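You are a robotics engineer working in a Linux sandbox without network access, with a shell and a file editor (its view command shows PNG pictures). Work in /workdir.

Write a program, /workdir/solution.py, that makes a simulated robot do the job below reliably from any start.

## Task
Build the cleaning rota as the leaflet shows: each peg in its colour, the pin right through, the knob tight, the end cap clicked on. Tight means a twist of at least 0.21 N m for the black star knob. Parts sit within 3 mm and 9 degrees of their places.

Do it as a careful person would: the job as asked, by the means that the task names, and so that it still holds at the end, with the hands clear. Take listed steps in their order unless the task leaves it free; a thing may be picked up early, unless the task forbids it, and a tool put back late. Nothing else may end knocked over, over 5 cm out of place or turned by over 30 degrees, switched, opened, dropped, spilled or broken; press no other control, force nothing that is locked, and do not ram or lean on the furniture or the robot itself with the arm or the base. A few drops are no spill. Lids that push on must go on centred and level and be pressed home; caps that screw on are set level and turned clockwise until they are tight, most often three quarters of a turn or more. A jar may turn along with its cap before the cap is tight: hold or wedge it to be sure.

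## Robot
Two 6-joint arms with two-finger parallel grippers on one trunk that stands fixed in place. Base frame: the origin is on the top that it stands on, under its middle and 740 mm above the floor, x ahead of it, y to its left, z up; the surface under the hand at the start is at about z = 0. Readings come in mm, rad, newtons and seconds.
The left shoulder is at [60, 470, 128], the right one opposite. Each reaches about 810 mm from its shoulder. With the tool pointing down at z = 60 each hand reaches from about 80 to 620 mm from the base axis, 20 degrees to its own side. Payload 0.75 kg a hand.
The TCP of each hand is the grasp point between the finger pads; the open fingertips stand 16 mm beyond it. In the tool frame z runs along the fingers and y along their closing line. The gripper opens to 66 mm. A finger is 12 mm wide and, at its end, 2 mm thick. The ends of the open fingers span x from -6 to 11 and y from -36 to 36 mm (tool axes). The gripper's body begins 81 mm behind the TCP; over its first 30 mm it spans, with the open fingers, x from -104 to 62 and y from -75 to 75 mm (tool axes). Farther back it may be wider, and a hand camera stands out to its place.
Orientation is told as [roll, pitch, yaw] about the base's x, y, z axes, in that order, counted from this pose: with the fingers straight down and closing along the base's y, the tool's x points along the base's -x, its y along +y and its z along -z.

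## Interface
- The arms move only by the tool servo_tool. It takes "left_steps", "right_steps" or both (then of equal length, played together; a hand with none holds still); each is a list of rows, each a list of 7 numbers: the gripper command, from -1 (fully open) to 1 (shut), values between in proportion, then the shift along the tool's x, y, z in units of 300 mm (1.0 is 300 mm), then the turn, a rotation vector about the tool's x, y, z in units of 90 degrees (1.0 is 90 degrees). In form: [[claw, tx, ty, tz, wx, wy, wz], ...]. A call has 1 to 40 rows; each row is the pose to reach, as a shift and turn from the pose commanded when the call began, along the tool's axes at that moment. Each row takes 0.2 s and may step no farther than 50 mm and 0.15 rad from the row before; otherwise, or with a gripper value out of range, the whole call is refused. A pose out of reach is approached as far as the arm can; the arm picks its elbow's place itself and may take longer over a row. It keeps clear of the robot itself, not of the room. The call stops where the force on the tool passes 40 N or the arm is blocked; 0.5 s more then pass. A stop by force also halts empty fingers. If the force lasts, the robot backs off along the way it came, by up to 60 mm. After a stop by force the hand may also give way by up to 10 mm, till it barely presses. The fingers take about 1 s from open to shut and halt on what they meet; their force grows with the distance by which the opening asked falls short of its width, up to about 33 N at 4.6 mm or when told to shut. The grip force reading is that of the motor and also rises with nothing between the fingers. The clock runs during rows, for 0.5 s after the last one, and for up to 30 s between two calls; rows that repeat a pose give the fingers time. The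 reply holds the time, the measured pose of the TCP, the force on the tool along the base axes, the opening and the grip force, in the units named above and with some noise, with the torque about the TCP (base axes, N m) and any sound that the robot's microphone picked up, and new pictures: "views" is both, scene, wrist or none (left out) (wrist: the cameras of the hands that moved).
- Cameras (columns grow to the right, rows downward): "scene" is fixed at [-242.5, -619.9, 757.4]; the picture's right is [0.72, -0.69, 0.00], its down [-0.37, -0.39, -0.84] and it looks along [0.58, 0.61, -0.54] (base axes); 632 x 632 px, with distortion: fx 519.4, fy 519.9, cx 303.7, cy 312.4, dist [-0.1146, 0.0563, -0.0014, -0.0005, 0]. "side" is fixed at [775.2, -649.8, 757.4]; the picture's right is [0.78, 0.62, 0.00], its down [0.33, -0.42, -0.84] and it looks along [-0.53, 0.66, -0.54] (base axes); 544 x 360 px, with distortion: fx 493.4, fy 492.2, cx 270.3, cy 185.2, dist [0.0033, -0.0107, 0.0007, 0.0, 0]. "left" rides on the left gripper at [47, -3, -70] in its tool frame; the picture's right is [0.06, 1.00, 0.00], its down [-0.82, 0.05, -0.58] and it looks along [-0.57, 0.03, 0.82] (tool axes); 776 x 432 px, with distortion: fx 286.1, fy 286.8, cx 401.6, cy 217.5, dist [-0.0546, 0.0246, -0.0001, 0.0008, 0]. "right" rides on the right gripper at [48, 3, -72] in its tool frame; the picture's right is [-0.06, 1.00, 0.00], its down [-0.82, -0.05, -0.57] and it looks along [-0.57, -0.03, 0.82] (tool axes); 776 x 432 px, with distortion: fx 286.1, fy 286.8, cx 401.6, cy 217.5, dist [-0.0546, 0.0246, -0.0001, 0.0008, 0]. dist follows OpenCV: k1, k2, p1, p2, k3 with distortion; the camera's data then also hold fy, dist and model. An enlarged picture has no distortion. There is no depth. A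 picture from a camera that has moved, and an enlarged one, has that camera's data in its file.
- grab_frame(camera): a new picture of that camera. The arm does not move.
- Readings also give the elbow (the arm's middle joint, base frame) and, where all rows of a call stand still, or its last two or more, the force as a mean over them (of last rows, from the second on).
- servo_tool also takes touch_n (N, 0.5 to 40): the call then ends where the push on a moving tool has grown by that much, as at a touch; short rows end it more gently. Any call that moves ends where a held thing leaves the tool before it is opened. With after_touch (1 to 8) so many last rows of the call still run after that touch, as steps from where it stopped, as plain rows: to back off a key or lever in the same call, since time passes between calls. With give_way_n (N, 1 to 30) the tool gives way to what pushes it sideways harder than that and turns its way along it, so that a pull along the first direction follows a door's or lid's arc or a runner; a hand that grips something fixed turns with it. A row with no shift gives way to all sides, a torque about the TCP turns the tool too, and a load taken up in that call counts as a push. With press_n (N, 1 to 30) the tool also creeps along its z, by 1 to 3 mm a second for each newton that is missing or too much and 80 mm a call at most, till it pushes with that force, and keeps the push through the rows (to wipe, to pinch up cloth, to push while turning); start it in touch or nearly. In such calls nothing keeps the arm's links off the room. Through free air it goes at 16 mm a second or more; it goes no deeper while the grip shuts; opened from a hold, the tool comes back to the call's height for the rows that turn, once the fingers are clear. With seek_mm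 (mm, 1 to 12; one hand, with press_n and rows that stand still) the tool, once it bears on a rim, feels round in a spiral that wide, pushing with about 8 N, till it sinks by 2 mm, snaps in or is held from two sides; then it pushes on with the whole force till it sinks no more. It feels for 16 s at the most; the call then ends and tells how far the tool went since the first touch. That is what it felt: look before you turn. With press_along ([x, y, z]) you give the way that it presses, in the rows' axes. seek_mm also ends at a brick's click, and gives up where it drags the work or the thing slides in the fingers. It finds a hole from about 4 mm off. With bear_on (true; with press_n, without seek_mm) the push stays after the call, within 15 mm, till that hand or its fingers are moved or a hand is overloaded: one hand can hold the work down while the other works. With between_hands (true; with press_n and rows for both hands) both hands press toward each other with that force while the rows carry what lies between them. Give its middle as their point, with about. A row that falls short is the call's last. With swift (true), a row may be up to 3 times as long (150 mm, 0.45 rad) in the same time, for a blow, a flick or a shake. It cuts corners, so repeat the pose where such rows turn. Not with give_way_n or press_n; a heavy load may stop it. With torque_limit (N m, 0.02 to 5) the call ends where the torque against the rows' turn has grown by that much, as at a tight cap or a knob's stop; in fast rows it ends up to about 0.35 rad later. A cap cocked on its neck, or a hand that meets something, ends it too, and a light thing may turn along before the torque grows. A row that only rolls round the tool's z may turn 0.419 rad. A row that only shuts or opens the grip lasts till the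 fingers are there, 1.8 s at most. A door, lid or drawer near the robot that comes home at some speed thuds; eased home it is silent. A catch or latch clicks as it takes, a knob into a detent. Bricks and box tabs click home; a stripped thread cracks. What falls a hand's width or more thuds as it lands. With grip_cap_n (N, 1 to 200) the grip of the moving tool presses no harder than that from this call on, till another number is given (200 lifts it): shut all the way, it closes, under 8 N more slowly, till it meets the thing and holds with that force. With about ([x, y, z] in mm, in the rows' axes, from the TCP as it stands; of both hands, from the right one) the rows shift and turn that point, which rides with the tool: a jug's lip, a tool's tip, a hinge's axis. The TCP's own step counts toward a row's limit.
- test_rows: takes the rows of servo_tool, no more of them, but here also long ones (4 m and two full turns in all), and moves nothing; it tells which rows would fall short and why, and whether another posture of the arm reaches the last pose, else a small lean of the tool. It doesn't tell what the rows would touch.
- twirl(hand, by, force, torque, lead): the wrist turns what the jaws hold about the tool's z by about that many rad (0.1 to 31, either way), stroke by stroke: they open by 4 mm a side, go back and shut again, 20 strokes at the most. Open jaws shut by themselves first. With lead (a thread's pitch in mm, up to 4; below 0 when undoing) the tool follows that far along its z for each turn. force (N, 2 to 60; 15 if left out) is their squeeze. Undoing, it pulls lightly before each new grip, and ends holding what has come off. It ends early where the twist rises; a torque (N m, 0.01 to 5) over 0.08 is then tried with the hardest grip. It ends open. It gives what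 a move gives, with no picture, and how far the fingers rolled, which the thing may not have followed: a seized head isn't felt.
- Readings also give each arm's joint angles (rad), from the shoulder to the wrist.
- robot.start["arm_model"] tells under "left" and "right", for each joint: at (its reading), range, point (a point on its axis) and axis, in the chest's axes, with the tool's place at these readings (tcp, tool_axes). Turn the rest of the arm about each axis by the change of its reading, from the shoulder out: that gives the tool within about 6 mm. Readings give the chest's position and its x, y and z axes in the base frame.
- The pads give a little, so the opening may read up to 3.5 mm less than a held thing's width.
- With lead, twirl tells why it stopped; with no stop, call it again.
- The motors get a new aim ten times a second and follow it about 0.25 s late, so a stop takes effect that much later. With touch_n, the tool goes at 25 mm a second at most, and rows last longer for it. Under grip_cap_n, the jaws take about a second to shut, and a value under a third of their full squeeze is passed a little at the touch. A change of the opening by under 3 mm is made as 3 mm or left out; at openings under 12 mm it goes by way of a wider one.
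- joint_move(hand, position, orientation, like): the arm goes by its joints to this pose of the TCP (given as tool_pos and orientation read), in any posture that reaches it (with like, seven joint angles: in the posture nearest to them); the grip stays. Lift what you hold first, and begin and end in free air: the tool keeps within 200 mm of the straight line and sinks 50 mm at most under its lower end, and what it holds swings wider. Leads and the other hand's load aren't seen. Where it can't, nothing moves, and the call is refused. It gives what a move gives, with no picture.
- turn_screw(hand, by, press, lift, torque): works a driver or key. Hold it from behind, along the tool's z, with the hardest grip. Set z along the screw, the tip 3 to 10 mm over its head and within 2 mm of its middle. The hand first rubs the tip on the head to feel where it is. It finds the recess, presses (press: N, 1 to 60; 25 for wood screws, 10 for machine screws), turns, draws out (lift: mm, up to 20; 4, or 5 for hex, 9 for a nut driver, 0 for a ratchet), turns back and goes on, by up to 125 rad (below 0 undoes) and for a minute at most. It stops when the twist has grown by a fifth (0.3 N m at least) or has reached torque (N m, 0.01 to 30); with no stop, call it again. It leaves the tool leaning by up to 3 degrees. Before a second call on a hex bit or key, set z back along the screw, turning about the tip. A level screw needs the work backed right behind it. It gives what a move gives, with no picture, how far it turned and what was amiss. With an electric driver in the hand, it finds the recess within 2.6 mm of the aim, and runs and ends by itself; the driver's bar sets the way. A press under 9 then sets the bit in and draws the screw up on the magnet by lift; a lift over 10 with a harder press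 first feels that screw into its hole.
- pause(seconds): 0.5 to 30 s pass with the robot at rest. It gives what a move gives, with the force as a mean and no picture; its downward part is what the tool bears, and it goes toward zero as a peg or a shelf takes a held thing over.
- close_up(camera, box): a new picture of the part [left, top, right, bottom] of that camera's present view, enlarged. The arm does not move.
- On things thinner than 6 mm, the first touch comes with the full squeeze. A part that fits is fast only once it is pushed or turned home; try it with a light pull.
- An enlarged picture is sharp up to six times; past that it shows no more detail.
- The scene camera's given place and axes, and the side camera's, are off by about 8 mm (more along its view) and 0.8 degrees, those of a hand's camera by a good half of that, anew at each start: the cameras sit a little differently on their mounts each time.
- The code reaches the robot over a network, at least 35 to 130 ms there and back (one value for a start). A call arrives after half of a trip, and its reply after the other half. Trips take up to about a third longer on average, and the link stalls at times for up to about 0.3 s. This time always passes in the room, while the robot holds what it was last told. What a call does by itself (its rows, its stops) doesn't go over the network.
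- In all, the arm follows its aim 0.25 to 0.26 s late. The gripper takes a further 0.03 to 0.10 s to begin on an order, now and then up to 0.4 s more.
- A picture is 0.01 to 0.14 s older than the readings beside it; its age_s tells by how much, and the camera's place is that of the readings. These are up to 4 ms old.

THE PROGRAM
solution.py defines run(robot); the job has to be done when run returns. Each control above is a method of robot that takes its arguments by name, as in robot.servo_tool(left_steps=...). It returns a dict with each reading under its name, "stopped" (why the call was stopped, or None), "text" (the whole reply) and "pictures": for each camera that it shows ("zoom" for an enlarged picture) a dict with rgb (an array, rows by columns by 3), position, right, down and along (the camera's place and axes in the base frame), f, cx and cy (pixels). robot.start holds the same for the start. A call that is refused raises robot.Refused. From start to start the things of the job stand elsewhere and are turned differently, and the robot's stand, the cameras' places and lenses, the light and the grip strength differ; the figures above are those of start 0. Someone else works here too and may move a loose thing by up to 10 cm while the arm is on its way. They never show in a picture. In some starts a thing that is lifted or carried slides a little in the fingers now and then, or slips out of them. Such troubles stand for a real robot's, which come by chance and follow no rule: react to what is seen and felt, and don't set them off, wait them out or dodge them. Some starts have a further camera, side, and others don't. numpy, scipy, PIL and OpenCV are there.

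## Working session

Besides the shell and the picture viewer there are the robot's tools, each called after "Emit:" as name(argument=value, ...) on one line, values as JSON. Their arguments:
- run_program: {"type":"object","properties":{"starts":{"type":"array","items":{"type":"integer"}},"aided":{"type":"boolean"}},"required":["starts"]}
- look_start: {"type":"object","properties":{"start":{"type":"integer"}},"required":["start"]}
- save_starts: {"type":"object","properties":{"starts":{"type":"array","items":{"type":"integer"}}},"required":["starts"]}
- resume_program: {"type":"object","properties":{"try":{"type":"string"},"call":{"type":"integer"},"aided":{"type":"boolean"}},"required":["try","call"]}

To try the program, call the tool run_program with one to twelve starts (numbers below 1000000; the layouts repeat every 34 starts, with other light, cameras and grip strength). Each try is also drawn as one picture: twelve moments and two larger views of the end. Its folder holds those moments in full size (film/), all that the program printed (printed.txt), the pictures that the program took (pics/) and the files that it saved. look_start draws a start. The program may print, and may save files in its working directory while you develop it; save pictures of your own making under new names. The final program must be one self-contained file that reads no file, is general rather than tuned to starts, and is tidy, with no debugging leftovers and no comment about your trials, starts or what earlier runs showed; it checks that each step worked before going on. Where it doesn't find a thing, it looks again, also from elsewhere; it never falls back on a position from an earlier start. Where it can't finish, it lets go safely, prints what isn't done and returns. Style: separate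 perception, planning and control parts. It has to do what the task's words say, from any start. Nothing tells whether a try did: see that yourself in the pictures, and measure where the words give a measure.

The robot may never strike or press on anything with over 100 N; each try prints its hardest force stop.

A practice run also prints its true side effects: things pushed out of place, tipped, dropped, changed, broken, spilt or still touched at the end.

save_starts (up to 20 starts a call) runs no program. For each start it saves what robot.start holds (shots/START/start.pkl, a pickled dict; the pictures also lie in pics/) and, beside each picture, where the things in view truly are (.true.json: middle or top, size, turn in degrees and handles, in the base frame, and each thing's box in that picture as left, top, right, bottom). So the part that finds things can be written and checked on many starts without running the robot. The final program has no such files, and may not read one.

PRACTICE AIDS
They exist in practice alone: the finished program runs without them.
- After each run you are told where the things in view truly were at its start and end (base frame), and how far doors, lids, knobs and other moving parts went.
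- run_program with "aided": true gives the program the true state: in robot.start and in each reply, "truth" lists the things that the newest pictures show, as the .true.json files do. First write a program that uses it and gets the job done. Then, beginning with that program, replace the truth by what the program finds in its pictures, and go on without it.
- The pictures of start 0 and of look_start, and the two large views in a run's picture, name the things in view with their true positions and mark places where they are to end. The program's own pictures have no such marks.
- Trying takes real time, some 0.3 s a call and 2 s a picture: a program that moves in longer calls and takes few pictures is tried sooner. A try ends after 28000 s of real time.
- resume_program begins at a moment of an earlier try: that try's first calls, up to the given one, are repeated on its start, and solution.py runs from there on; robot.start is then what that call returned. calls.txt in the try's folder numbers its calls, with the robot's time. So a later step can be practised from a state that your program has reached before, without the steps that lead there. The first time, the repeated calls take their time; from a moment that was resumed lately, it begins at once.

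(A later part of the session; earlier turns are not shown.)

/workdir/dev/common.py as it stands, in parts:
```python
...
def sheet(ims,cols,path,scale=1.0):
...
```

```bash
cd /workdir && ls && cat src/00_head.py src/10_geometry.py
```

```text
dev
pics
runs
shots
solution.py
src
start0
"""Builds the cleaning rota as its leaflet shows."""

import cv2
import numpy as np
from scipy.spatial.transform import Rotation

# ======================================================================================
# Geometry and kinematics (lengths in mm, angles in rad, poses as 4 x 4 matrices)
# ======================================================================================

UP = np.array([0.0, 0.0, 1.0])
TOOL_DOWN = np.diag([-1.0, 1.0, -1.0])


def unit(v):
    v = np.asarray(v, float)
    return v / np.maximum(np.linalg.norm(v, axis=-1, keepdims=True), 1e-12)


def length(v):
    return np.linalg.norm(v, axis=-1)


def wrap(angle):
    return (angle + np.pi) % (2 * np.pi) - np.pi


def heading(v):
    return np.arctan2(v[..., 1], v[..., 0])


def rot(axis, angle):
    """Rotation matrices about a coordinate axis (0, 1 or 2)."""
    angle = np.asarray(angle, float)
    i, j = (axis + 1) % 3, (axis + 2) % 3
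    m = np.zeros(angle.shape + (3, 3))
    m[..., axis, axis] = 1
    m[..., i, i] = m[..., j, j] = np.cos(angle)
    m[..., j, i] = np.sin(angle)
    m[..., i, j] = -m[..., j, i]
    return m


def rot_of(vector):
    return cv2.Rodrigues(np.asarray(vector, float))[0]


def vector_of(rotation):
    return Rotation.from_matrix(rotation).as_rotvec()


def rot_between(a, b):
    """The smallest rotation that takes direction a to direction b."""
    axis = np.cross(a, b)
    return rot_of(unit(axis) * np.arctan2(length(axis), np.dot(a, b)))


def pose(position=(0, 0, 0), rotation=np.eye(3)):
    position, rotation = np.asarray(position, float), np.asarray(rotation, float)
    m = np.zeros(np.broadcast_shapes(position.shape[:-1], rotation.shape[:-2]) + (4, 4))
    m[..., :3, :3], m[..., :3, 3], m[..., 3, 3] = rotation, position, 1
    return m


def inverse(p):
    back = np.swapaxes(p[..., :3, :3], -1, -2)
    return pose(-(back @ p[..., :3, 3:])[..., 0], back)


def apply(p, points):
    return np.asarray(points, float) @ p[:3, :3].T + p[:3, 3]


def shifted(p, shift):
    return pose(p[..., :3, 3] + shift, p[..., :3, :3])


def turned(p, rotation, about):
    """Pose p after a rotation about a point, both given in p's parent frame."""
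    return pose(about - rotation @ about, rotation) @ p


def blend(a, b, share):
    turn = vector_of(b[:3, :3] @ a[:3, :3].T)
    return pose(a[:3, 3] + share * (b[:3, 3] - a[:3, 3]), rot_of(share * turn) @ a[:3, :3])


class Chain:
    """Closed-form kinematics of one arm: waist, shoulder, elbow and a spherical wrist."""

    JOINTS = [0, 1, 3, 4, 5, 6]

    def __init__(self, model, chest):
        at, limits, point, axis = (np.array(model[key])[self.JOINTS]
                                   for key in ("at", "range", "point", "axis"))
        upper, fore, hand = point[2] - point[1], point[4] - point[2], model["tcp"] - point[4]
        self.sign = np.sign([axis[0, 2], 1, 1, axis[3] @ fore, 1, axis[5] @ hand])
        self.low, self.high = np.sort(limits * self.sign[:, None]).T
        self.shoulder = point[1] + np.round(chest)
        self.upper, self.fore, self.hand = length(upper), length(fore), length(hand)
        self.bend = np.arctan2(upper @ np.cross(axis[1], UP), upper[2]) - at[1]

    def skeleton(self, q):
        """Elbow, wrist, the six joint axes and the tool's pose."""
        q = np.moveaxis(np.asarray(q, float), -1, 0)
        waist = rot(2, q[0])
        elbow = self.shoulder + self.upper * (waist @ rot(1, q[1] + self.bend))[..., 2]
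        fore = waist @ rot(1, q[1] + q[2] - np.pi / 2) @ rot(0, q[3])
        wrist = elbow + self.fore * fore[..., 0]
        tool = fore @ rot(1, q[4] + np.pi / 2) @ rot(2, q[5])
        axes = np.stack([waist[..., 2], waist[..., 1], waist[..., 1],
                         fore[..., 0], fore[..., 1], tool[..., 2]], -2)
        return elbow, wrist, axes, pose(wrist + self.hand * tool[..., 2], tool)

    def forward(self, q):
        return self.skeleton(q)[3]

    def jacobian(self, q, point=(0, 0, 0)):
        """Shift of a point of the tool (rows 0-2) and turn of the tool (rows 3-5) per joint."""
        elbow, wrist, axes, tool = self.skeleton(q)
        pivots = np.array([self.shoulder, self.shoulder, elbow, wrist, wrist, wrist])
        return np.vstack([np.cross(axes, apply(tool, point) - pivots).T, axes.T])

    def load(self, q):
        """Rough torque of the arm's own weight about each joint, in N m."""
        elbow, wrist, axes, tool = self.skeleton(q)
        hand = wrist + 100 * tool[..., :3, 2] - 15 * tool[..., :3, 0]
        at_wrist = 0.96 * (hand - wrist)
        at_elbow = at_wrist + 1.42 * (wrist - elbow)
        at_shoulder = at_elbow + 2.25 * (elbow - self.shoulder)
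        moments = np.stack([at_shoulder] * 2 + [at_elbow] + [at_wrist] * 3, -2)
        return 9.81e-3 * (np.cross(moments, -UP) * axes).sum(-1)

    def solve(self, tool):
        """Joint angles with the elbow up and the wrist bent forward; NaN where out of reach."""
        reach = tool[..., :3, 3] - self.hand * tool[..., :3, 2] - self.shoulder
        far = length(reach)
        with np.errstate(invalid="ignore"):
            lift = np.arccos((self.upper ** 2 + far ** 2 - self.fore ** 2) / (2 * self.upper * far))
            drop = np.arccos((self.fore ** 2 + far ** 2 - self.upper ** 2) / (2 * self.fore * far))
        waist, slope = heading(reach), np.arccos(reach[..., 2] / far)
        fore = rot(2, waist) @ rot(1, slope + drop - np.pi / 2)
        m = np.swapaxes(fore, -1, -2) @ tool[..., :3, :3]
        shoulder = slope - lift - self.bend
        return np.stack([waist, shoulder, slope + drop - shoulder,
                         np.arctan2(m[..., 1, 2], -m[..., 2, 2]),
                         np.arccos(np.clip(m[..., 0, 2], -1, 1)),
                         np.arctan2(m[..., 0, 1], -m[..., 0, 0])], -1)

    def read(self, angles, position, orientation):
        """Joint angles, sharpened with the tool's pose, which is reported more finely."""
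        q = np.array(angles)[self.JOINTS] * self.sign
        tool = self.forward(q)
        rotation = Rotation.from_euler("xyz", orientation).as_matrix() @ TOOL_DOWN
        miss = np.r_[position - tool[:3, 3], vector_of(rotation @ tool[:3, :3].T), np.zeros(6)]
        noise = np.repeat([0.12, 7e-4, 6e-4, 6e-4], 3)
        rows = np.vstack([self.jacobian(q), np.eye(6)]) / noise[:, None]
        return q + np.linalg.lstsq(rows, miss / noise, rcond=None)[0]
```

```bash
cd /workdir && ls dev runs && cat dev/common.py dev/logwrap.py dev/exp1.py dev/cover.py dev/sol_survey.py | head -420
```

```text
dev:
ba0.py
ba_004_start0.pkl
ba_004_start2.pkl
ba_004_start5.pkl
common.py
cover.py
exp1.py
explib.py
fit0.py
fit1.py
fit2.py
fit3.py
fr.pkl
fr.py
fr2.py
fr3.py
logwrap.py
sol_survey.py
t1.py

runs:
003_start0
004_start0
004_start2
004_start5
005_start0
005_start1
005_start16
005_start17
005_start19
005_start2
005_start26
005_start27
005_start3
005_start4
005_start5
005_start8
import json,glob,pickle,numpy as np,cv2
from PIL import Image
def truth(s):
    T={}
    for f in sorted(glob.glob(f'/workdir/shots/{s}/pics/*.true.json')):
        for t in json.load(open(f))['things']: T[t['name']]=t
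    return T
def start(s): return pickle.load(open(f'/workdir/shots/{s}/start.pkl','rb'))
def proj(p,X):
    X=np.asarray(X,float); d=X-p['position']
    x=d@p['right'];y=d@p['down'];z=d@p['along']
    x=x/z;y=y/z
    if 'dist' in p:
        k1,k2,p1,p2,k3=p['dist']; r=x*x+y*y; g=1+k1*r+k2*r*r+k3*r**3
        x,y=x*g+2*p1*x*y+p2*(r+2*x*x),y*g+p1*(r+2*y*y)+2*p2*x*y
    return np.stack([p['f']*x+p['cx'],p.get('fy',p['f'])*y+p['cy']],-1)
def sheet(ims,cols,path,scale=1.0):
    ims=[np.asarray(i) for i in ims]
    if scale!=1: ims=[cv2.resize(i,None,fx=scale,fy=scale,interpolation=cv2.INTER_AREA if scale<1 else cv2.INTER_CUBIC) for i in ims]
    h=max(i.shape[0] for i in ims);w=max(i.shape[1] for i in ims)
    rows=(len(ims)+cols-1)//cols
    W=np.zeros((rows*h,cols*w,3),np.uint8)
    for k,i in enumerate(ims):
        if i.ndim==2: i=np.dstack([i]*3)
        W[(k//cols)*h:(k//cols)*h+i.shape[0],(k%cols)*w:(k%cols)*w+i.shape[1]]=i[...,:3]
    Image.fromarray(W).save(path)

import pickle as _pk, time as _tm, traceback as _tb
TAG = ['']
class _Log:
    def __init__(s, robot):
        s._r = robot; s.start = robot.start; s.Refused = robot.Refused
        s.log = [('start', {}, s._strip(robot.start), '')]
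    def _strip(s, r):
        d = {k: v for k, v in r.items() if k != 'pictures'}
        d['pictures'] = {c: {k: v for k, v in p.items() if k != 'rgb'} for c, p in r.get('pictures', {}).items()}
        d['wall'] = _tm.time(); d['cpu'] = _tm.process_time()
        return d
    def __getattr__(s, name):
        f = getattr(s._r, name)
        def g(**kw):
            r = f(**kw); s.log.append((name, kw, s._strip(r), TAG[0])); return r
        return g
_run = run
def run(robot):
    global LOG
    LOG = _Log(robot)
    try: _run(LOG)
    except Exception: print(_tb.format_exc()[-900:])
    finally: _pk.dump(LOG.log, open('log.pkl', 'wb'))
class A0:
    def __init__(s, robot, side):
        s.robot, s.side = robot, side
        s.chain = Chain(robot.start['arm_model'][side], robot.start['chest position'])
        s.take(robot.start); s.cmd = s.q.copy(); s.claw = -1.0
    def take(s, r):
        s.r = r
        s.q = s.chain.read(r[s.side+'_joint angles'], r[s.side+'_tool_pos'], r[s.side+'_orientation'])
    def send(s, qs, **kw):
        for k in range(0, len(qs), 40):
            part = qs[k:k+40]
            rel = inverse(s.chain.forward(s.cmd)) @ s.chain.forward(np.array(part))
            rows = [[float(v) for v in (s.claw, *(m[:3, 3]/300), *(vector_of(m[:3, :3])/(np.pi/2)))] for m in rel]
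            r = s.robot.servo_tool(**{s.side+'_steps': rows}, **(kw if k+40 >= len(qs) else {}))
            s.cmd = np.array(part[-1]); s.take(r)
            if r['stopped']: print('STOP', r['stopped'])
        return r
    def go(s, q, hold=1, **kw):
        if q.ndim == 2: q = s.chain.solve(q)
        assert np.isfinite(q).all()
        u = np.linspace(0, 1, 30)[:, None]
        T = s.chain.forward(s.cmd+u*(q-s.cmd))
        a = length(vector_of(T[1:, :3, :3] @ T[:-1, :3, :3].transpose(0, 2, 1)))
        if a.sum() > 2.8:
            s.go((s.cmd+q)/2, 0); return s.go(q, hold, **kw)
        n = max(1, int(np.ceil(29*max(length(np.diff(T[:, :3, 3], axis=0)).max()/46, a.max()/0.14))))
        u = np.r_[np.arange(1, n)/n, 1-0.3/n, [1]*(1+hold)][:, None]
        return s.send(list(s.cmd+u*(q-s.cmd)), **kw)
def station(ch, az, r, z, lean, side, roll):
    az, lean, side, roll = np.radians([az, lean, side, roll])
    return pose(ch.shoulder*[1, 1, 0]+rot(2, az)@[r, 0, z], rot(2, az)@rot(1, -lean)@rot(0, side)@rot(2, roll)@TOOL_DOWN)
exec(open('../src/00_head.py').read()+open('../src/10_geometry.py').read()+open('exp1.py').read())
from common import *
np.set_printoptions(precision=2,suppress=True,linewidth=170)
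d=start(0)
CH={h:Chain(d['arm_model'][h],d['chest position']) for h in ('left','right')}
MT={}
for h,c in CH.items():
    q=c.read(d[h+'_joint angles'],d[h+'_tool_pos'],d[h+'_orientation']);T=c.forward(q);p=d['pictures'][h]
    MT[h]=inverse(T)@pose(p['position'],np.c_[p['right'],p['down'],p['along']])
    qq=np.array([.3,.2,1.2,.5,1.,-2.])
mask=np.full((432,776),255,np.uint8)
cv2.fillPoly(mask,[np.array([[0,212],[322,140],[330,200],[246,432],[0,432]]),np.array([[776,225],[480,145],[470,210],[580,432],[776,432]])],0);mask[:14]=0;mask[:,:30]=0;mask[:,-30:]=0
X,Y=np.mgrid[0:680:10,-450:800:10];G=np.dstack([X,Y,0*X+15]).reshape(-1,3)
def sees(h,T):
    C=T@MT[h];p=dict(d['pictures'][h],position=C[:3,3],right=C[:3,0],down=C[:3,1],along=C[:3,2]);p.pop('dist');uv=proj(p,G)
    ok=((G-C[:3,3])@C[:3,2]>0)&(uv>=0).all(1)&(uv<[776,432]).all(1)&(length(G-C[:3,3])<520)
    ok[ok]=mask[uv[ok,1].astype(int),uv[ok,0].astype(int)]>0
    return ok
LEFT=[(-85,420,250,0,0,70),(-85,300,260,-15,0,0),(-65,430,250,0,0,-70),(-60,470,250,15,0,0),(-55,340,260,-10,15,0),(-45,500,250,25,0,0),(-40,400,250,0,-15,80),(-50,200,260,-20,0,0),(-20,240,260,0,0,-80),(-15,390,250,15,0,0),(0,300,260,-10,-15,0),(15,380,250,15,15,-70),(25,360,250,5,0,0),(45,200,260,-15,0,0),(30,250,260,0,0,70)]
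RIGHT=[(20,380,250,15,0,0),(30,260,260,0,0,70),(45,220,260,-15,0,0),(42,480,250,25,0,0),(45,400,250,0,15,-70),(55,360,260,-10,-15,0),(65,430,250,0,0,70),(80,300,260,-15,0,0),(85,400,250,0,0,-70)]
if __name__=='__main__':
  cnt=0
  for h,S in (('left',LEFT),('right',RIGHT)):
    for s in S:
        T=station(CH[h],*s);print(h,T[:3,3].round(),CH[h].solve(T));cnt=cnt+sees(h,T).astype(int)
  for row in cnt.reshape(X.shape)[::-4,::-2]: print(''.join(str(min(9,v)) for v in row))
"""Builds the cleaning rota as its leaflet shows."""

import cv2
import numpy as np
from scipy.spatial.transform import Rotation

# ======================================================================================
# Geometry and kinematics (lengths in mm, angles in rad, poses as 4 x 4 matrices)
# ======================================================================================

UP = np.array([0.0, 0.0, 1.0])
TOOL_DOWN = np.diag([-1.0, 1.0, -1.0])


def unit(v):
    v = np.asarray(v, float)
    return v / np.maximum(np.linalg.norm(v, axis=-1, keepdims=True), 1e-12)


def length(v):
    return np.linalg.norm(v, axis=-1)


def wrap(angle):
    return (angle + np.pi) % (2 * np.pi) - np.pi


def heading(v):
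    return np.arctan2(v[..., 1], v[..., 0])


def rot(axis, angle):
    """Rotation matrices about a coordinate axis (0, 1 or 2)."""
    angle = np.asarray(angle, float)
    i, j = (axis + 1) % 3, (axis + 2) % 3
    m = np.zeros(angle.shape + (3, 3))
    m[..., axis, axis] = 1
    m[..., i, i] = m[..., j, j] = np.cos(angle)
    m[..., j, i] = np.sin(angle)
    m[..., i, j] = -m[..., j, i]
    return m


def rot_of(vector):
    return cv2.Rodrigues(np.asarray(vector, float))[0]


def vector_of(rotation):
    return Rotation.from_matrix(rotation).as_rotvec()


def rot_between(a, b):
    """The smallest rotation that takes direction a to direction b."""
    axis = np.cross(a, b)
    return rot_of(unit(axis) * np.arctan2(length(axis), np.dot(a, b)))


def pose(position=(0, 0, 0), rotation=np.eye(3)):
    position, rotation = np.asarray(position, float), np.asarray(rotation, float)
    m = np.zeros(np.broadcast_shapes(position.shape[:-1], rotation.shape[:-2]) + (4, 4))
    m[..., :3, :3], m[..., :3, 3], m[..., 3, 3] = rotation, position, 1
    return m


def inverse(p):
    back = np.swapaxes(p[..., :3, :3], -1, -2)
    return pose(-(back @ p[..., :3, 3:])[..., 0], back)


def apply(p, points):
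    return np.asarray(points, float) @ p[:3, :3].T + p[:3, 3]


def shifted(p, shift):
    return pose(p[..., :3, 3] + shift, p[..., :3, :3])


def turned(p, rotation, about):
    """Pose p after a rotation about a point, both given in p's parent frame."""
    return pose(about - rotation @ about, rotation) @ p


def blend(a, b, share):
    turn = vector_of(b[:3, :3] @ a[:3, :3].T)
    return pose(a[:3, 3] + share * (b[:3, 3] - a[:3, 3]), rot_of(share * turn) @ a[:3, :3])


class Chain:
    """Closed-form kinematics of one arm: waist, shoulder, elbow and a spherical wrist."""

    JOINTS = [0, 1, 3, 4, 5, 6]

    def __init__(self, model, chest):
        at, limits, point, axis = (np.array(model[key])[self.JOINTS]
                                   for key in ("at", "range", "point", "axis"))
        upper, fore, hand = point[2] - point[1], point[4] - point[2], model["tcp"] - point[4]
        self.sign = np.sign([axis[0, 2], 1, 1, axis[3] @ fore, 1, axis[5] @ hand])
        self.low, self.high = np.sort(limits * self.sign[:, None]).T
        self.shoulder = point[1] + np.round(chest)
        self.upper, self.fore, self.hand = length(upper), length(fore), length(hand)
        self.bend = np.arctan2(upper @ np.cross(axis[1], UP), upper[2]) - at[1]

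    def skeleton(self, q):
        """Elbow, wrist, the six joint axes and the tool's pose."""
        q = np.moveaxis(np.asarray(q, float), -1, 0)
        waist = rot(2, q[0])
        elbow = self.shoulder + self.upper * (waist @ rot(1, q[1] + self.bend))[..., 2]
        fore = waist @ rot(1, q[1] + q[2] - np.pi / 2) @ rot(0, q[3])
        wrist = elbow + self.fore * fore[..., 0]
        tool = fore @ rot(1, q[4] + np.pi / 2) @ rot(2, q[5])
        axes = np.stack([waist[..., 2], waist[..., 1], waist[..., 1],
                         fore[..., 0], fore[..., 1], tool[..., 2]], -2)
        return elbow, wrist, axes, pose(wrist + self.hand * tool[..., 2], tool)

    def forward(self, q):
        return self.skeleton(q)[3]

    def jacobian(self, q, point=(0, 0, 0)):
        """Shift of a point of the tool (rows 0-2) and turn of the tool (rows 3-5) per joint."""
        elbow, wrist, axes, tool = self.skeleton(q)
        pivots = np.array([self.shoulder, self.shoulder, elbow, wrist, wrist, wrist])
        return np.vstack([np.cross(axes, apply(tool, point) - pivots).T, axes.T])

    def load(self, q):
        """Rough torque of the arm's own weight about each joint, in N m."""
        elbow, wrist, axes, tool = self.skeleton(q)
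        hand = wrist + 100 * tool[..., :3, 2] - 15 * tool[..., :3, 0]
        at_wrist = 0.96 * (hand - wrist)
        at_elbow = at_wrist + 1.42 * (wrist - elbow)
        at_shoulder = at_elbow + 2.25 * (elbow - self.shoulder)
        moments = np.stack([at_shoulder] * 2 + [at_elbow] + [at_wrist] * 3, -2)
        return 9.81e-3 * (np.cross(moments, -UP) * axes).sum(-1)

    def solve(self, tool):
        """Joint angles with the elbow up and the wrist bent forward; NaN where out of reach."""
        reach = tool[..., :3, 3] - self.hand * tool[..., :3, 2] - self.shoulder
        far = length(reach)
        with np.errstate(invalid="ignore"):
            lift = np.arccos((self.upper ** 2 + far ** 2 - self.fore ** 2) / (2 * self.upper * far))
            drop = np.arccos((self.fore ** 2 + far ** 2 - self.upper ** 2) / (2 * self.fore * far))
        waist, slope = heading(reach), np.arccos(reach[..., 2] / far)
        fore = rot(2, waist) @ rot(1, slope + drop - np.pi / 2)
        m = np.swapaxes(fore, -1, -2) @ tool[..., :3, :3]
        shoulder = slope - lift - self.bend
        return np.stack([waist, shoulder, slope + drop - shoulder,
                         np.arctan2(m[..., 1, 2], -m[..., 2, 2]),
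                         np.arccos(np.clip(m[..., 0, 2], -1, 1)),
                         np.arctan2(m[..., 0, 1], -m[..., 0, 0])], -1)

    def read(self, angles, position, orientation):
        """Joint angles, sharpened with the tool's pose, which is reported more finely."""
        q = np.array(angles)[self.JOINTS] * self.sign
        tool = self.forward(q)
        rotation = Rotation.from_euler("xyz", orientation).as_matrix() @ TOOL_DOWN
        miss = np.r_[position - tool[:3, 3], vector_of(rotation @ tool[:3, :3].T), np.zeros(6)]
        noise = np.repeat([0.12, 7e-4, 6e-4, 6e-4], 3)
        rows = np.vstack([self.jacobian(q), np.eye(6)]) / noise[:, None]
        return q + np.linalg.lstsq(rows, miss / noise, rcond=None)[0]


class A0:
    def __init__(s, robot, side):
        s.robot, s.side = robot, side
        s.chain = Chain(robot.start['arm_model'][side], robot.start['chest position'])
        s.take(robot.start); s.cmd = s.q.copy(); s.claw = -1.0
    def take(s, r):
        s.r = r
        s.q = s.chain.read(r[s.side+'_joint angles'], r[s.side+'_tool_pos'], r[s.side+'_orientation'])
    def send(s, qs, **kw):
        for k in range(0, len(qs), 40):
            part = qs[k:k+40]
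            rel = inverse(s.chain.forward(s.cmd)) @ s.chain.forward(np.array(part))
            rows = [[float(v) for v in (s.claw, *(m[:3, 3]/300), *(vector_of(m[:3, :3])/(np.pi/2)))] for m in rel]
            r = s.robot.servo_tool(**{s.side+'_steps': rows}, **(kw if k+40 >= len(qs) else {}))
            s.cmd = np.array(part[-1]); s.take(r)
            if r['stopped']: print('STOP', r['stopped'])
        return r
    def go(s, q, hold=1, **kw):
        if q.ndim == 2: q = s.chain.solve(q)
        assert np.isfinite(q).all()
        u = np.linspace(0, 1, 30)[:, None]
        T = s.chain.forward(s.cmd+u*(q-s.cmd))
        a = length(vector_of(T[1:, :3, :3] @ T[:-1, :3, :3].transpose(0, 2, 1)))
        if a.sum() > 2.8:
            s.go((s.cmd+q)/2, 0); return s.go(q, hold, **kw)
        n = max(1, int(np.ceil(29*max(length(np.diff(T[:, :3, 3], axis=0)).max()/46, a.max()/0.14))))
        u = np.r_[np.arange(1, n)/n, 1-0.3/n, [1]*(1+hold)][:, None]
        return s.send(list(s.cmd+u*(q-s.cmd)), **kw)
def station(ch, az, r, z, lean, side, roll):
    az, lean, side, roll = np.radians([az, lean, side, roll])
    return pose(ch.shoulder*[1, 1, 0]+rot(2, az)@[r, 0, z], rot(2, az)@rot(1, -lean)@rot(0, side)@rot(2, roll)@TOOL_DOWN)
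LEFT=[(-85,420,250,0,0,70),(-85,300,260,-15,0,0),(-65,430,250,0,0,-70),(-60,470,250,15,0,0),(-55,340,260,-10,15,0),(-45,500,250,25,0,0),(-40,400,250,0,-15,80),(-50,200,260,-20,0,0),(-20,240,260,0,0,-80),(-15,390,250,15,0,0),(0,300,260,-10,-15,0),(15,380,250,15,15,-70),(25,360,250,5,0,0),(45,200,260,-15,0,0),(30,250,260,0,0,70)]
RIGHT=[(20,380,250,15,0,0),(30,260,260,0,0,70),(45,220,260,-15,0,0),(42,480,250,25,0,0),(45,400,250,0,15,-70),(55,360,260,-10,-15,0),(65,430,250,0,0,70),(80,300,260,-15,0,0),(85,400,250,0,0,-70)]
def run(robot):
    L, R = A0(robot, 'left'), A0(robot, 'right')
    R.go(station(R.chain, *RIGHT[0]))
    for A, S in ((L, LEFT), (R, RIGHT)):
        for i, s in enumerate(S):
            TAG[0] = 'survey'
            A.go(station(A.chain, *s), views='wrist')
            if i == 7:
                TAG[0] = 'finger'
                A.claw = 0.3; A.send([A.cmd], views='wrist'); A.claw = -1.0; A.send([A.cmd])
    R.go(station(R.chain, *RIGHT[2]))
    rng = np.random.default_rng(int(robot.start['left_tool_pos'][0]*10))
    for r in (rng.uniform(200, 350), rng.uniform(350, 520)):
        TAG[0] = 'go'
        L.go(station(L.chain, -60, r, 150, 0, 0, 0))
        TAG[0] = 'fric'
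        sg = np.ones(6)
        for k in range(28):
            sg = sg*np.where(rng.random(6) < 0.25, -1, 1)
            L.send([L.cmd+sg*np.array([3, 10, 7, 4, 4, 5])*1e-3*np.exp(rng.uniform(np.log(0.15), np.log(4), 6))]*(1+k % 2))
    TAG[0] = 'still'
    for k in range(3): L.send([L.cmd])

import pickle as _pk, time as _tm, traceback as _tb
TAG = ['']
class _Log:
    def __init__(s, robot):
        s._r = robot; s.start = robot.start; s.Refused = robot.Refused
        s.log = [('start', {}, s._strip(robot.start), '')]
    def _strip(s, r):
        d = {k: v for k, v in r.items() if k != 'pictures'}
        d['pictures'] = {c: {k: v for k, v in p.items() if k != 'rgb'} for c, p in r.get('pictures', {}).items()}
        d['wall'] = _tm.time(); d['cpu'] = _tm.process_time()
        return d
    def __getattr__(s, name):
        f = getattr(s._r, name)
        def g(**kw):
            r = f(**kw); s.log.append((name, kw, s._strip(r), TAG[0])); return r
        return g
_run = run
def run(robot):
    global LOG
    LOG = _Log(robot)
    try: _run(LOG)
    except Exception: print(_tb.format_exc()[-900:])
    finally: _pk.dump(LOG.log, open('log.pkl', 'wb'))
```

```bash
cd /workdir && cat dev/ba0.py dev/fit3.py; ls runs/003_start0/pics runs/005_start0/pics | head -100; cat shots/0/pics/000_scene.true.json | head -c 2500
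```

```text
import sys
from common import *
from scipy.spatial.transform import Rotation as Rot
from scipy.optimize import least_squares
import scipy.sparse as sp, scipy.sparse.linalg as spl
run=sys.argv[1]
L=pickle.load(open(f'../runs/{run}/log.pkl','rb'))
fs=sorted(glob.glob(f'../runs/{run}/pics/*_left.png'))
V=[l for l in L if 'left' in l[2]['pictures']]
V=V[:-7]; fs=fs[:-7]
sift=cv2.SIFT_create(contrastThreshold=0.03,enable_precise_upscale=True)
mask=np.full((432,776),255,np.uint8)
cv2.fillPoly(mask,[np.array([[0,222],[318,148],[322,200],[236,432],[0,432]]),np.array([[776,240],[490,155],[480,210],[590,432],[776,432]])],0)
F=[]
for f,l in zip(fs,V):
    p=l[2]['pictures']['left']; im=cv2.imread(f,0)
    k,d=sift.detectAndCompute(im,mask)
    uv=np.array([a.pt for a in k]); K=np.array([[p['f'],0,p['cx']],[0,p['fy'],p['cy']],[0,0,1]])
    n=cv2.undistortPointsIter(uv[:,None]+float(sys.argv[2]),K,p['dist'],None,None,(3,30,1e-9))[:,0]
    R=Rot.from_matrix(np.c_[p['right'],p['down'],p['along']]).as_matrix()
    F.append(dict(n=n,d=d,R=R,c=p['position'].copy(),sz=np.array([a.size for a in k])))
par={}
def find(a):
    while par.setdefault(a,a)!=a: a=par[a]
    return a
bf=cv2.BFMatcher()
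pairs=[(i,j) for i in range(30) for j in range(i)]+[(i,29) for i in range(30,len(F))]
for i,j in pairs:
    m=[a for a,b in bf.knnMatch(F[i]['d'],F[j]['d'],2) if a.distance<0.7*b.distance and F[i]['sz'][a.queryIdx]<12]
    if len(m)<15: continue
    A=np.array([F[i]['n'][a.queryIdx] for a in m]);B=np.array([F[j]['n'][a.trainIdx] for a in m])
    if i>=30: ok=np.linalg.norm(A-B,axis=1)<0.12
    else:
        E,ok=cv2.findEssentialMat(A,B,np.eye(3),cv2.RANSAC,0.999,1/286); ok=ok.ravel()
    for a,o in zip(m,ok):
        if o: par[find((i,a.queryIdx))]=find((j,a.trainIdx))
tr={}
for a in list(par): tr.setdefault(find(a),[]).append(a)
obs=[];P=[]
for t in tr.values():
    if len({a[0] for a in t})<len(t) or sum(a[0]<30 for a in t)<3: continue
    A=np.zeros((3,3));b=np.zeros(3)
    for i,k in t:
        if i>=30: continue
        d=F[i]['R']@np.r_[F[i]['n'][k],1];d/=np.linalg.norm(d);M=np.eye(3)-np.outer(d,d);A+=M;b+=M@F[i]['c']
    if np.linalg.eigvalsh(A)[0]<0.02: continue
    for i,k in t: obs.append((i,len(P),*F[i]['n'][k]))
    P.append(np.linalg.solve(A,b))
obs=np.array(obs);P=np.array(P);ci=obs[:,0].astype(int);pi=obs[:,1].astype(int);N=len(F)
R=np.array([f['R'] for f in F]);C=np.array([f['c'] for f in F]);C0=C.copy()
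def skew(v):
    S=np.zeros(v.shape+(3,));S[...,0,1]=-v[...,2];S[...,0,2]=v[...,1];S[...,1,0]=v[...,2];S[...,1,2]=-v[...,0];S[...,2,0]=-v[...,1];S[...,2,1]=v[...,0];return S
for it in range(40):
    d=P[pi]-C[ci];q=np.einsum('nji,nj->ni',R[ci],d);r=(q[:,:2]/q[:,2:]-obs[:,2:])*286
    s=max(0.4,10*0.7**it);w=1/np.sqrt(1+(r**2).sum(1)/s**2)*(q[:,2]>30)
    D=np.zeros((len(q),2,3));D[:,0,0]=D[:,1,1]=1;D[:,:,2]=-q[:,:2]/q[:,2:];D*=(286*w/q[:,2])[:,None,None]
    JP=D@R[ci].transpose(0,2,1);J=np.concatenate([-JP,JP@skew(d),JP],2)
    cols=np.c_[ci[:,None]*6+np.arange(6),6*N+pi[:,None]*3+np.arange(3)]
    Js=sp.csr_matrix((J.ravel(),(np.repeat(np.arange(2*len(q)),9),np.repeat(cols,2,0).ravel())))
    lam=np.r_[np.tile([1e-3]*3+[1]*3,N),np.full(3*len(P),1e-5)]
    g=Js.T@(r*w[:,None]).ravel(); g[:6*N]+=np.c_[1e-3*(C-C0),0*C].ravel()
    dx=-spl.spsolve((Js.T@Js+sp.diags(lam)).tocsc(),g)
    dc=dx[:6*N].reshape(N,6);C+=dc[:,:3];R=Rot.from_rotvec(dc[:,3:]).as_matrix()@R;P+=dx[6*N:].reshape(-1,3)
e=np.linalg.norm(r,axis=1)
print(run,len(P),len(obs),'median px',np.median(e),np.median(e[ci<30]),np.bincount(ci[e<1])[:32])
pickle.dump(dict(R=R,C=C,P=P,V=V,cnt=np.bincount(ci[e<1])),open(f'ba_{run}.pkl','wb'))
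from fit2 import *
W=np.full((1000,1500,3),255,np.uint8)
for k,s in enumerate((0,2,5)):
    B=pickle.load(open(f'ba_004_start{s}.pkl','rb'));V=B['V']
    fk=mk(V[0][2]['arm_model']['left'])
    Q=np.array([qest(fk,l[2]) for l in V])
    TP=np.array([fk(q)[0] for q in Q]);TR=np.array([fk(q)[1] for q in Q])
    pc=[l[2]['pictures']['left'] for l in V];CP=np.array([p['position'] for p in pc]);CR=np.array([Rot.from_matrix(np.c_[p['right'],p['down'],p['along']]).as_matrix() for p in pc])
    M=np.einsum('nji,nj->ni',TR,CP-TP);mt=M.mean(0);mR=Rot.from_matrix(TR.transpose(0,2,1)@CR).mean().as_matrix()
    print('mount noise',M.std(0),Rot.from_matrix(TR.transpose(0,2,1)@CR@mR.T).as_rotvec().std(0)*1e3)
    Qc=np.array([ik(fk,c-R@mR.T@mt,R@mR.T,q) for c,R,q in zip(CP,CR,Q)])
    print('still joints: diff std Q',np.diff(Q[80:],axis=0).std(0)*1e3,'Qc',np.diff(Qc[80:],axis=0).std(0)*1e3)
    G=np.array([grav(fk,q) for q in Q]);dQ=np.sign(np.diff(Q,axis=0,prepend=Q[:1]))
    def res(x,full=False):
        out=[];Rg=Rot.from_rotvec(x[0:3]/57.3).as_matrix()
        for i in (range(len(Q)) if full else range(1,29)):
            q=Q[i]+(x[13:19]+x[19:25]*G[i]+x[25:31]*dQ[i]*(not full))/57.3
            p,R,A,O=fk(q);Rm=Rot.from_rotvec(x[10:13]/57.3).as_matrix()@mR
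            c=p+R@(mt+x[7:10]);Rc=R@Rm
            ct=(1+x[6]/100)*Rg@(B['C'][i]-B['C'][29])+B['C'][29]+x[3:6]
            if full:
                Rt=Rg@B['R'][i]@Rm.T;out.append(ik(fk,ct-Rt@(mt+x[7:10]),Rt,q)-q)
            else: out.append(np.r_[ct-c,Rot.from_matrix(Rg@B['R'][i]@Rc.T).as_rotvec()*57.3*4]*(B['cnt'][i]>30))
        if full: return np.array(out)
        return np.r_[np.ravel(out),x*Wt]
    Wt=np.r_[np.full(7,0.01),np.full(3,0.1),np.full(3,0.5),np.full(18,0.1)]
    x=least_squares(res,np.zeros(31),loss='soft_l1').x;print(x[6:13],x[13:19],x[19:25],x[25:],res(x)[:168].reshape(-1,6).std(0))
    D=res(x,True)
    for j in range(6):
        for A,col in (((Q[29:,j]-Q[29,j])*2.5e3,(0,0,255)),(D[29:,j]*15e3,(0,160,0)),(D[29:,j]*0,(200,200,200))):
            cv2.polylines(W,[np.c_[k*500+np.arange(len(A))*6.5,80+j*165-A].astype(np.int32)],False,col,1,cv2.LINE_AA)
Image.fromarray(W).save('/tmp/a.png')
runs/003_start0/pics:
000_left.json
000_left.png
000_right.json
000_right.png
000_scene.json
000_scene.png
000_side.json
000_side.png
001_zoom.json
001_zoom.png
002_zoom.json
002_zoom.png
003_zoom.json
003_zoom.png
004_zoom.json
004_zoom.png
005_zoom.json
005_zoom.png
006_zoom.json
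006_zoom.png
007_zoom.json
007_zoom.png
008_zoom.json
008_zoom.png
009_zoom.json
009_zoom.png
010_zoom.json
010_zoom.png
011_zoom.json
011_zoom.png
012_zoom.json
012_zoom.png

runs/005_start0/pics:
000_left.json
000_left.png
000_right.json
000_right.png
000_scene.json
000_scene.png
000_side.json
000_side.png
002_left.json
002_left.png
004_left.json
004_left.png
005_left.json
005_left.png
007_left.json
007_left.png
008_left.json
008_left.png
009_left.json
009_left.png
011_left.json
011_left.png
012_left.json
012_left.png
014_left.json
014_left.png
016_left.json
016_left.png
018_left.json
018_left.png
019_left.json
019_left.png
021_left.json
021_left.png
022_left.json
022_left.png
024_left.json
024_left.png
025_left.json
025_left.png
026_right.json
026_right.png
028_right.json
028_right.png
029_right.json
029_right.png
031_right.json
031_right.png
032_right.json
032_right.png
034_right.json
034_right.png
035_right.json
035_right.png
037_right.json
037_right.png
038_right.json
038_right.png
041_right.json
041_right.png
{"time_s": 0.0, "things": [{"name": "rota board", "centre": [328.0, 367.0, 55.0], "size": [230.0, 250.0, 110.0], "yaw": -89.0, "tilt": 0, "foot_top_z": [0.0, 110.0], "box": [130, 279, 263, 360]}, {"name": "flat spacer", "centre": [160.0, -46.0, 4.0], "size": [32.0, 32.0, 8.0], "yaw": -175.0, "tilt": 0, "foot_top_z": [0.0, 8.0], "box": [236, 434, 254, 450]}, {"name": "rota disc", "centre": [236.0, 622.0, 14.0], "size": [153.0, 153.0, 28.0], "yaw": -61.0, "tilt": 0, "foot_top_z": [0.0, 28.0], "box": [87, 276, 146, 310]}, {"name": "red room peg", "centre": [321.0, 72.0, 26.0], "size": [21.0, 21.0, 39.0], "yaw": -90.0, "tilt": 0, "foot_top_z": [6.0, 45.0], "box": [264, 357, 274, 370]}, {"name": "orange room peg", "centre": [369.0, 118.0, 26.0], "size": [21.0, 21.0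, 39.0], "yaw": -90.0, "tilt": 0, "foot_top_z": [6.0, 45.0], "box": [267, 338, 277, 352]}, {"name": "yellow room peg", "centre": [321.0, 164.0, 26.0], "size": [21.0, 21.0, 39.0], "yaw": -90.0, "tilt": 0, "foot_top_z": [6.0, 45.0], "box": [238, 338, 248, 352]}, {"name": "green room peg", "centre": [333.0, -40.0, 20.0], "size": [21.0, 21.0, 39.0], "yaw": 119.0, "tilt": 0, "foot_top_z": [0.0, 39.0], "box": [305, 381, 314, 400]}, {"name": "blue room peg", "centre": [369.0, 72.0, 26.0], "size": [21.0, 21.0, 39.0], "yaw": -90.0, "tilt": 0, "foot_top_z": [6.0, 45.0], "box": [281, 347, 290, 361]}, {"name": "purple room peg", "centre": [267.0, 210.0, 20.0], "size": [21.0, 21.0, 39.0], "yaw": 39.0, "tilt": 0, "foot_top_z": [0.0, 39.0], "box": [206, 341, 217, 359]}, {"name": "black room peg", "centre": [320.0, 207.0, 20.0], "size": [21.0, 21.0, 39.0], "yaw": 96.0, "tilt": 0, "foot_top_z": [0.0, 39.0], "box": [226, 332, 236, 348]}, {"name": "white room peg", "centre": [369.0, 26.0, 26.0], "size": [21.0, 21.0, 39.0], "yaw": -90.0, "tilt": 0, "foot_top_z": [6.0, 45.0], "box": [295, 356, 305, 370]}, {"name": "red pointer", "centre": [430.0, 675.0, 4.0], "size": [22.0, 75.0, 8.0], "yaw": -118.0, "tilt": 0, "foot_top_z": [0.0, 8.0], "box": [155, 258, 181, 266]}, {"name": "lock pin", "centre": [415.0, -35.0, 7.0], "size": [16.0, 16.0, 59.0], "yaw": 80.0, "tilt": 84, "foot_top_z": [-4.0, 17.0], "box": [323, 368, 348, 384]}, {"name": "tall collar", "centre": [251.0, 167.0, 10.0], "size": [19.0, 19.0, 20.0], "yaw": -4.0, "tilt": 0, "foot_top_z": [0.0, 20.0], "box": [213, 359, 222, 372]}, {"name": "title plate", "centre": [430.0, 124.0, 31.0], "size": [100.0, 6.0, 45.0], "yaw": -90.0, "tilt": 0, "foot_top_z": [8.0, 53.0], 
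```

View /workdir/start0/pics/000_scene.png

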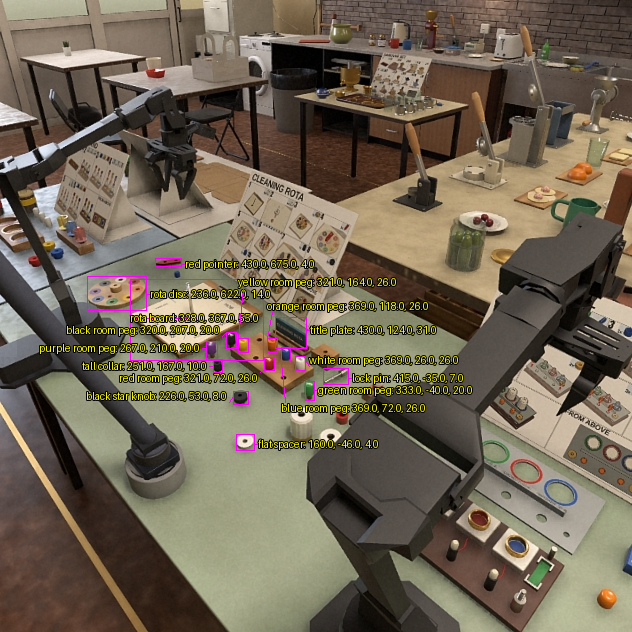

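```bash
cd /workdir/dev && python3 -c "
from common import *
fs=sorted(glob.glob('../runs/005_start0/pics/*_left.png'))[1:]
sheet([Image.open(f) for f in fs[:8]],2,'/tmp/a.png')
sheet([Image.open(f) for f in fs[8:]],2,'/tmp/b.png')
"
```

```text
(no output)
```

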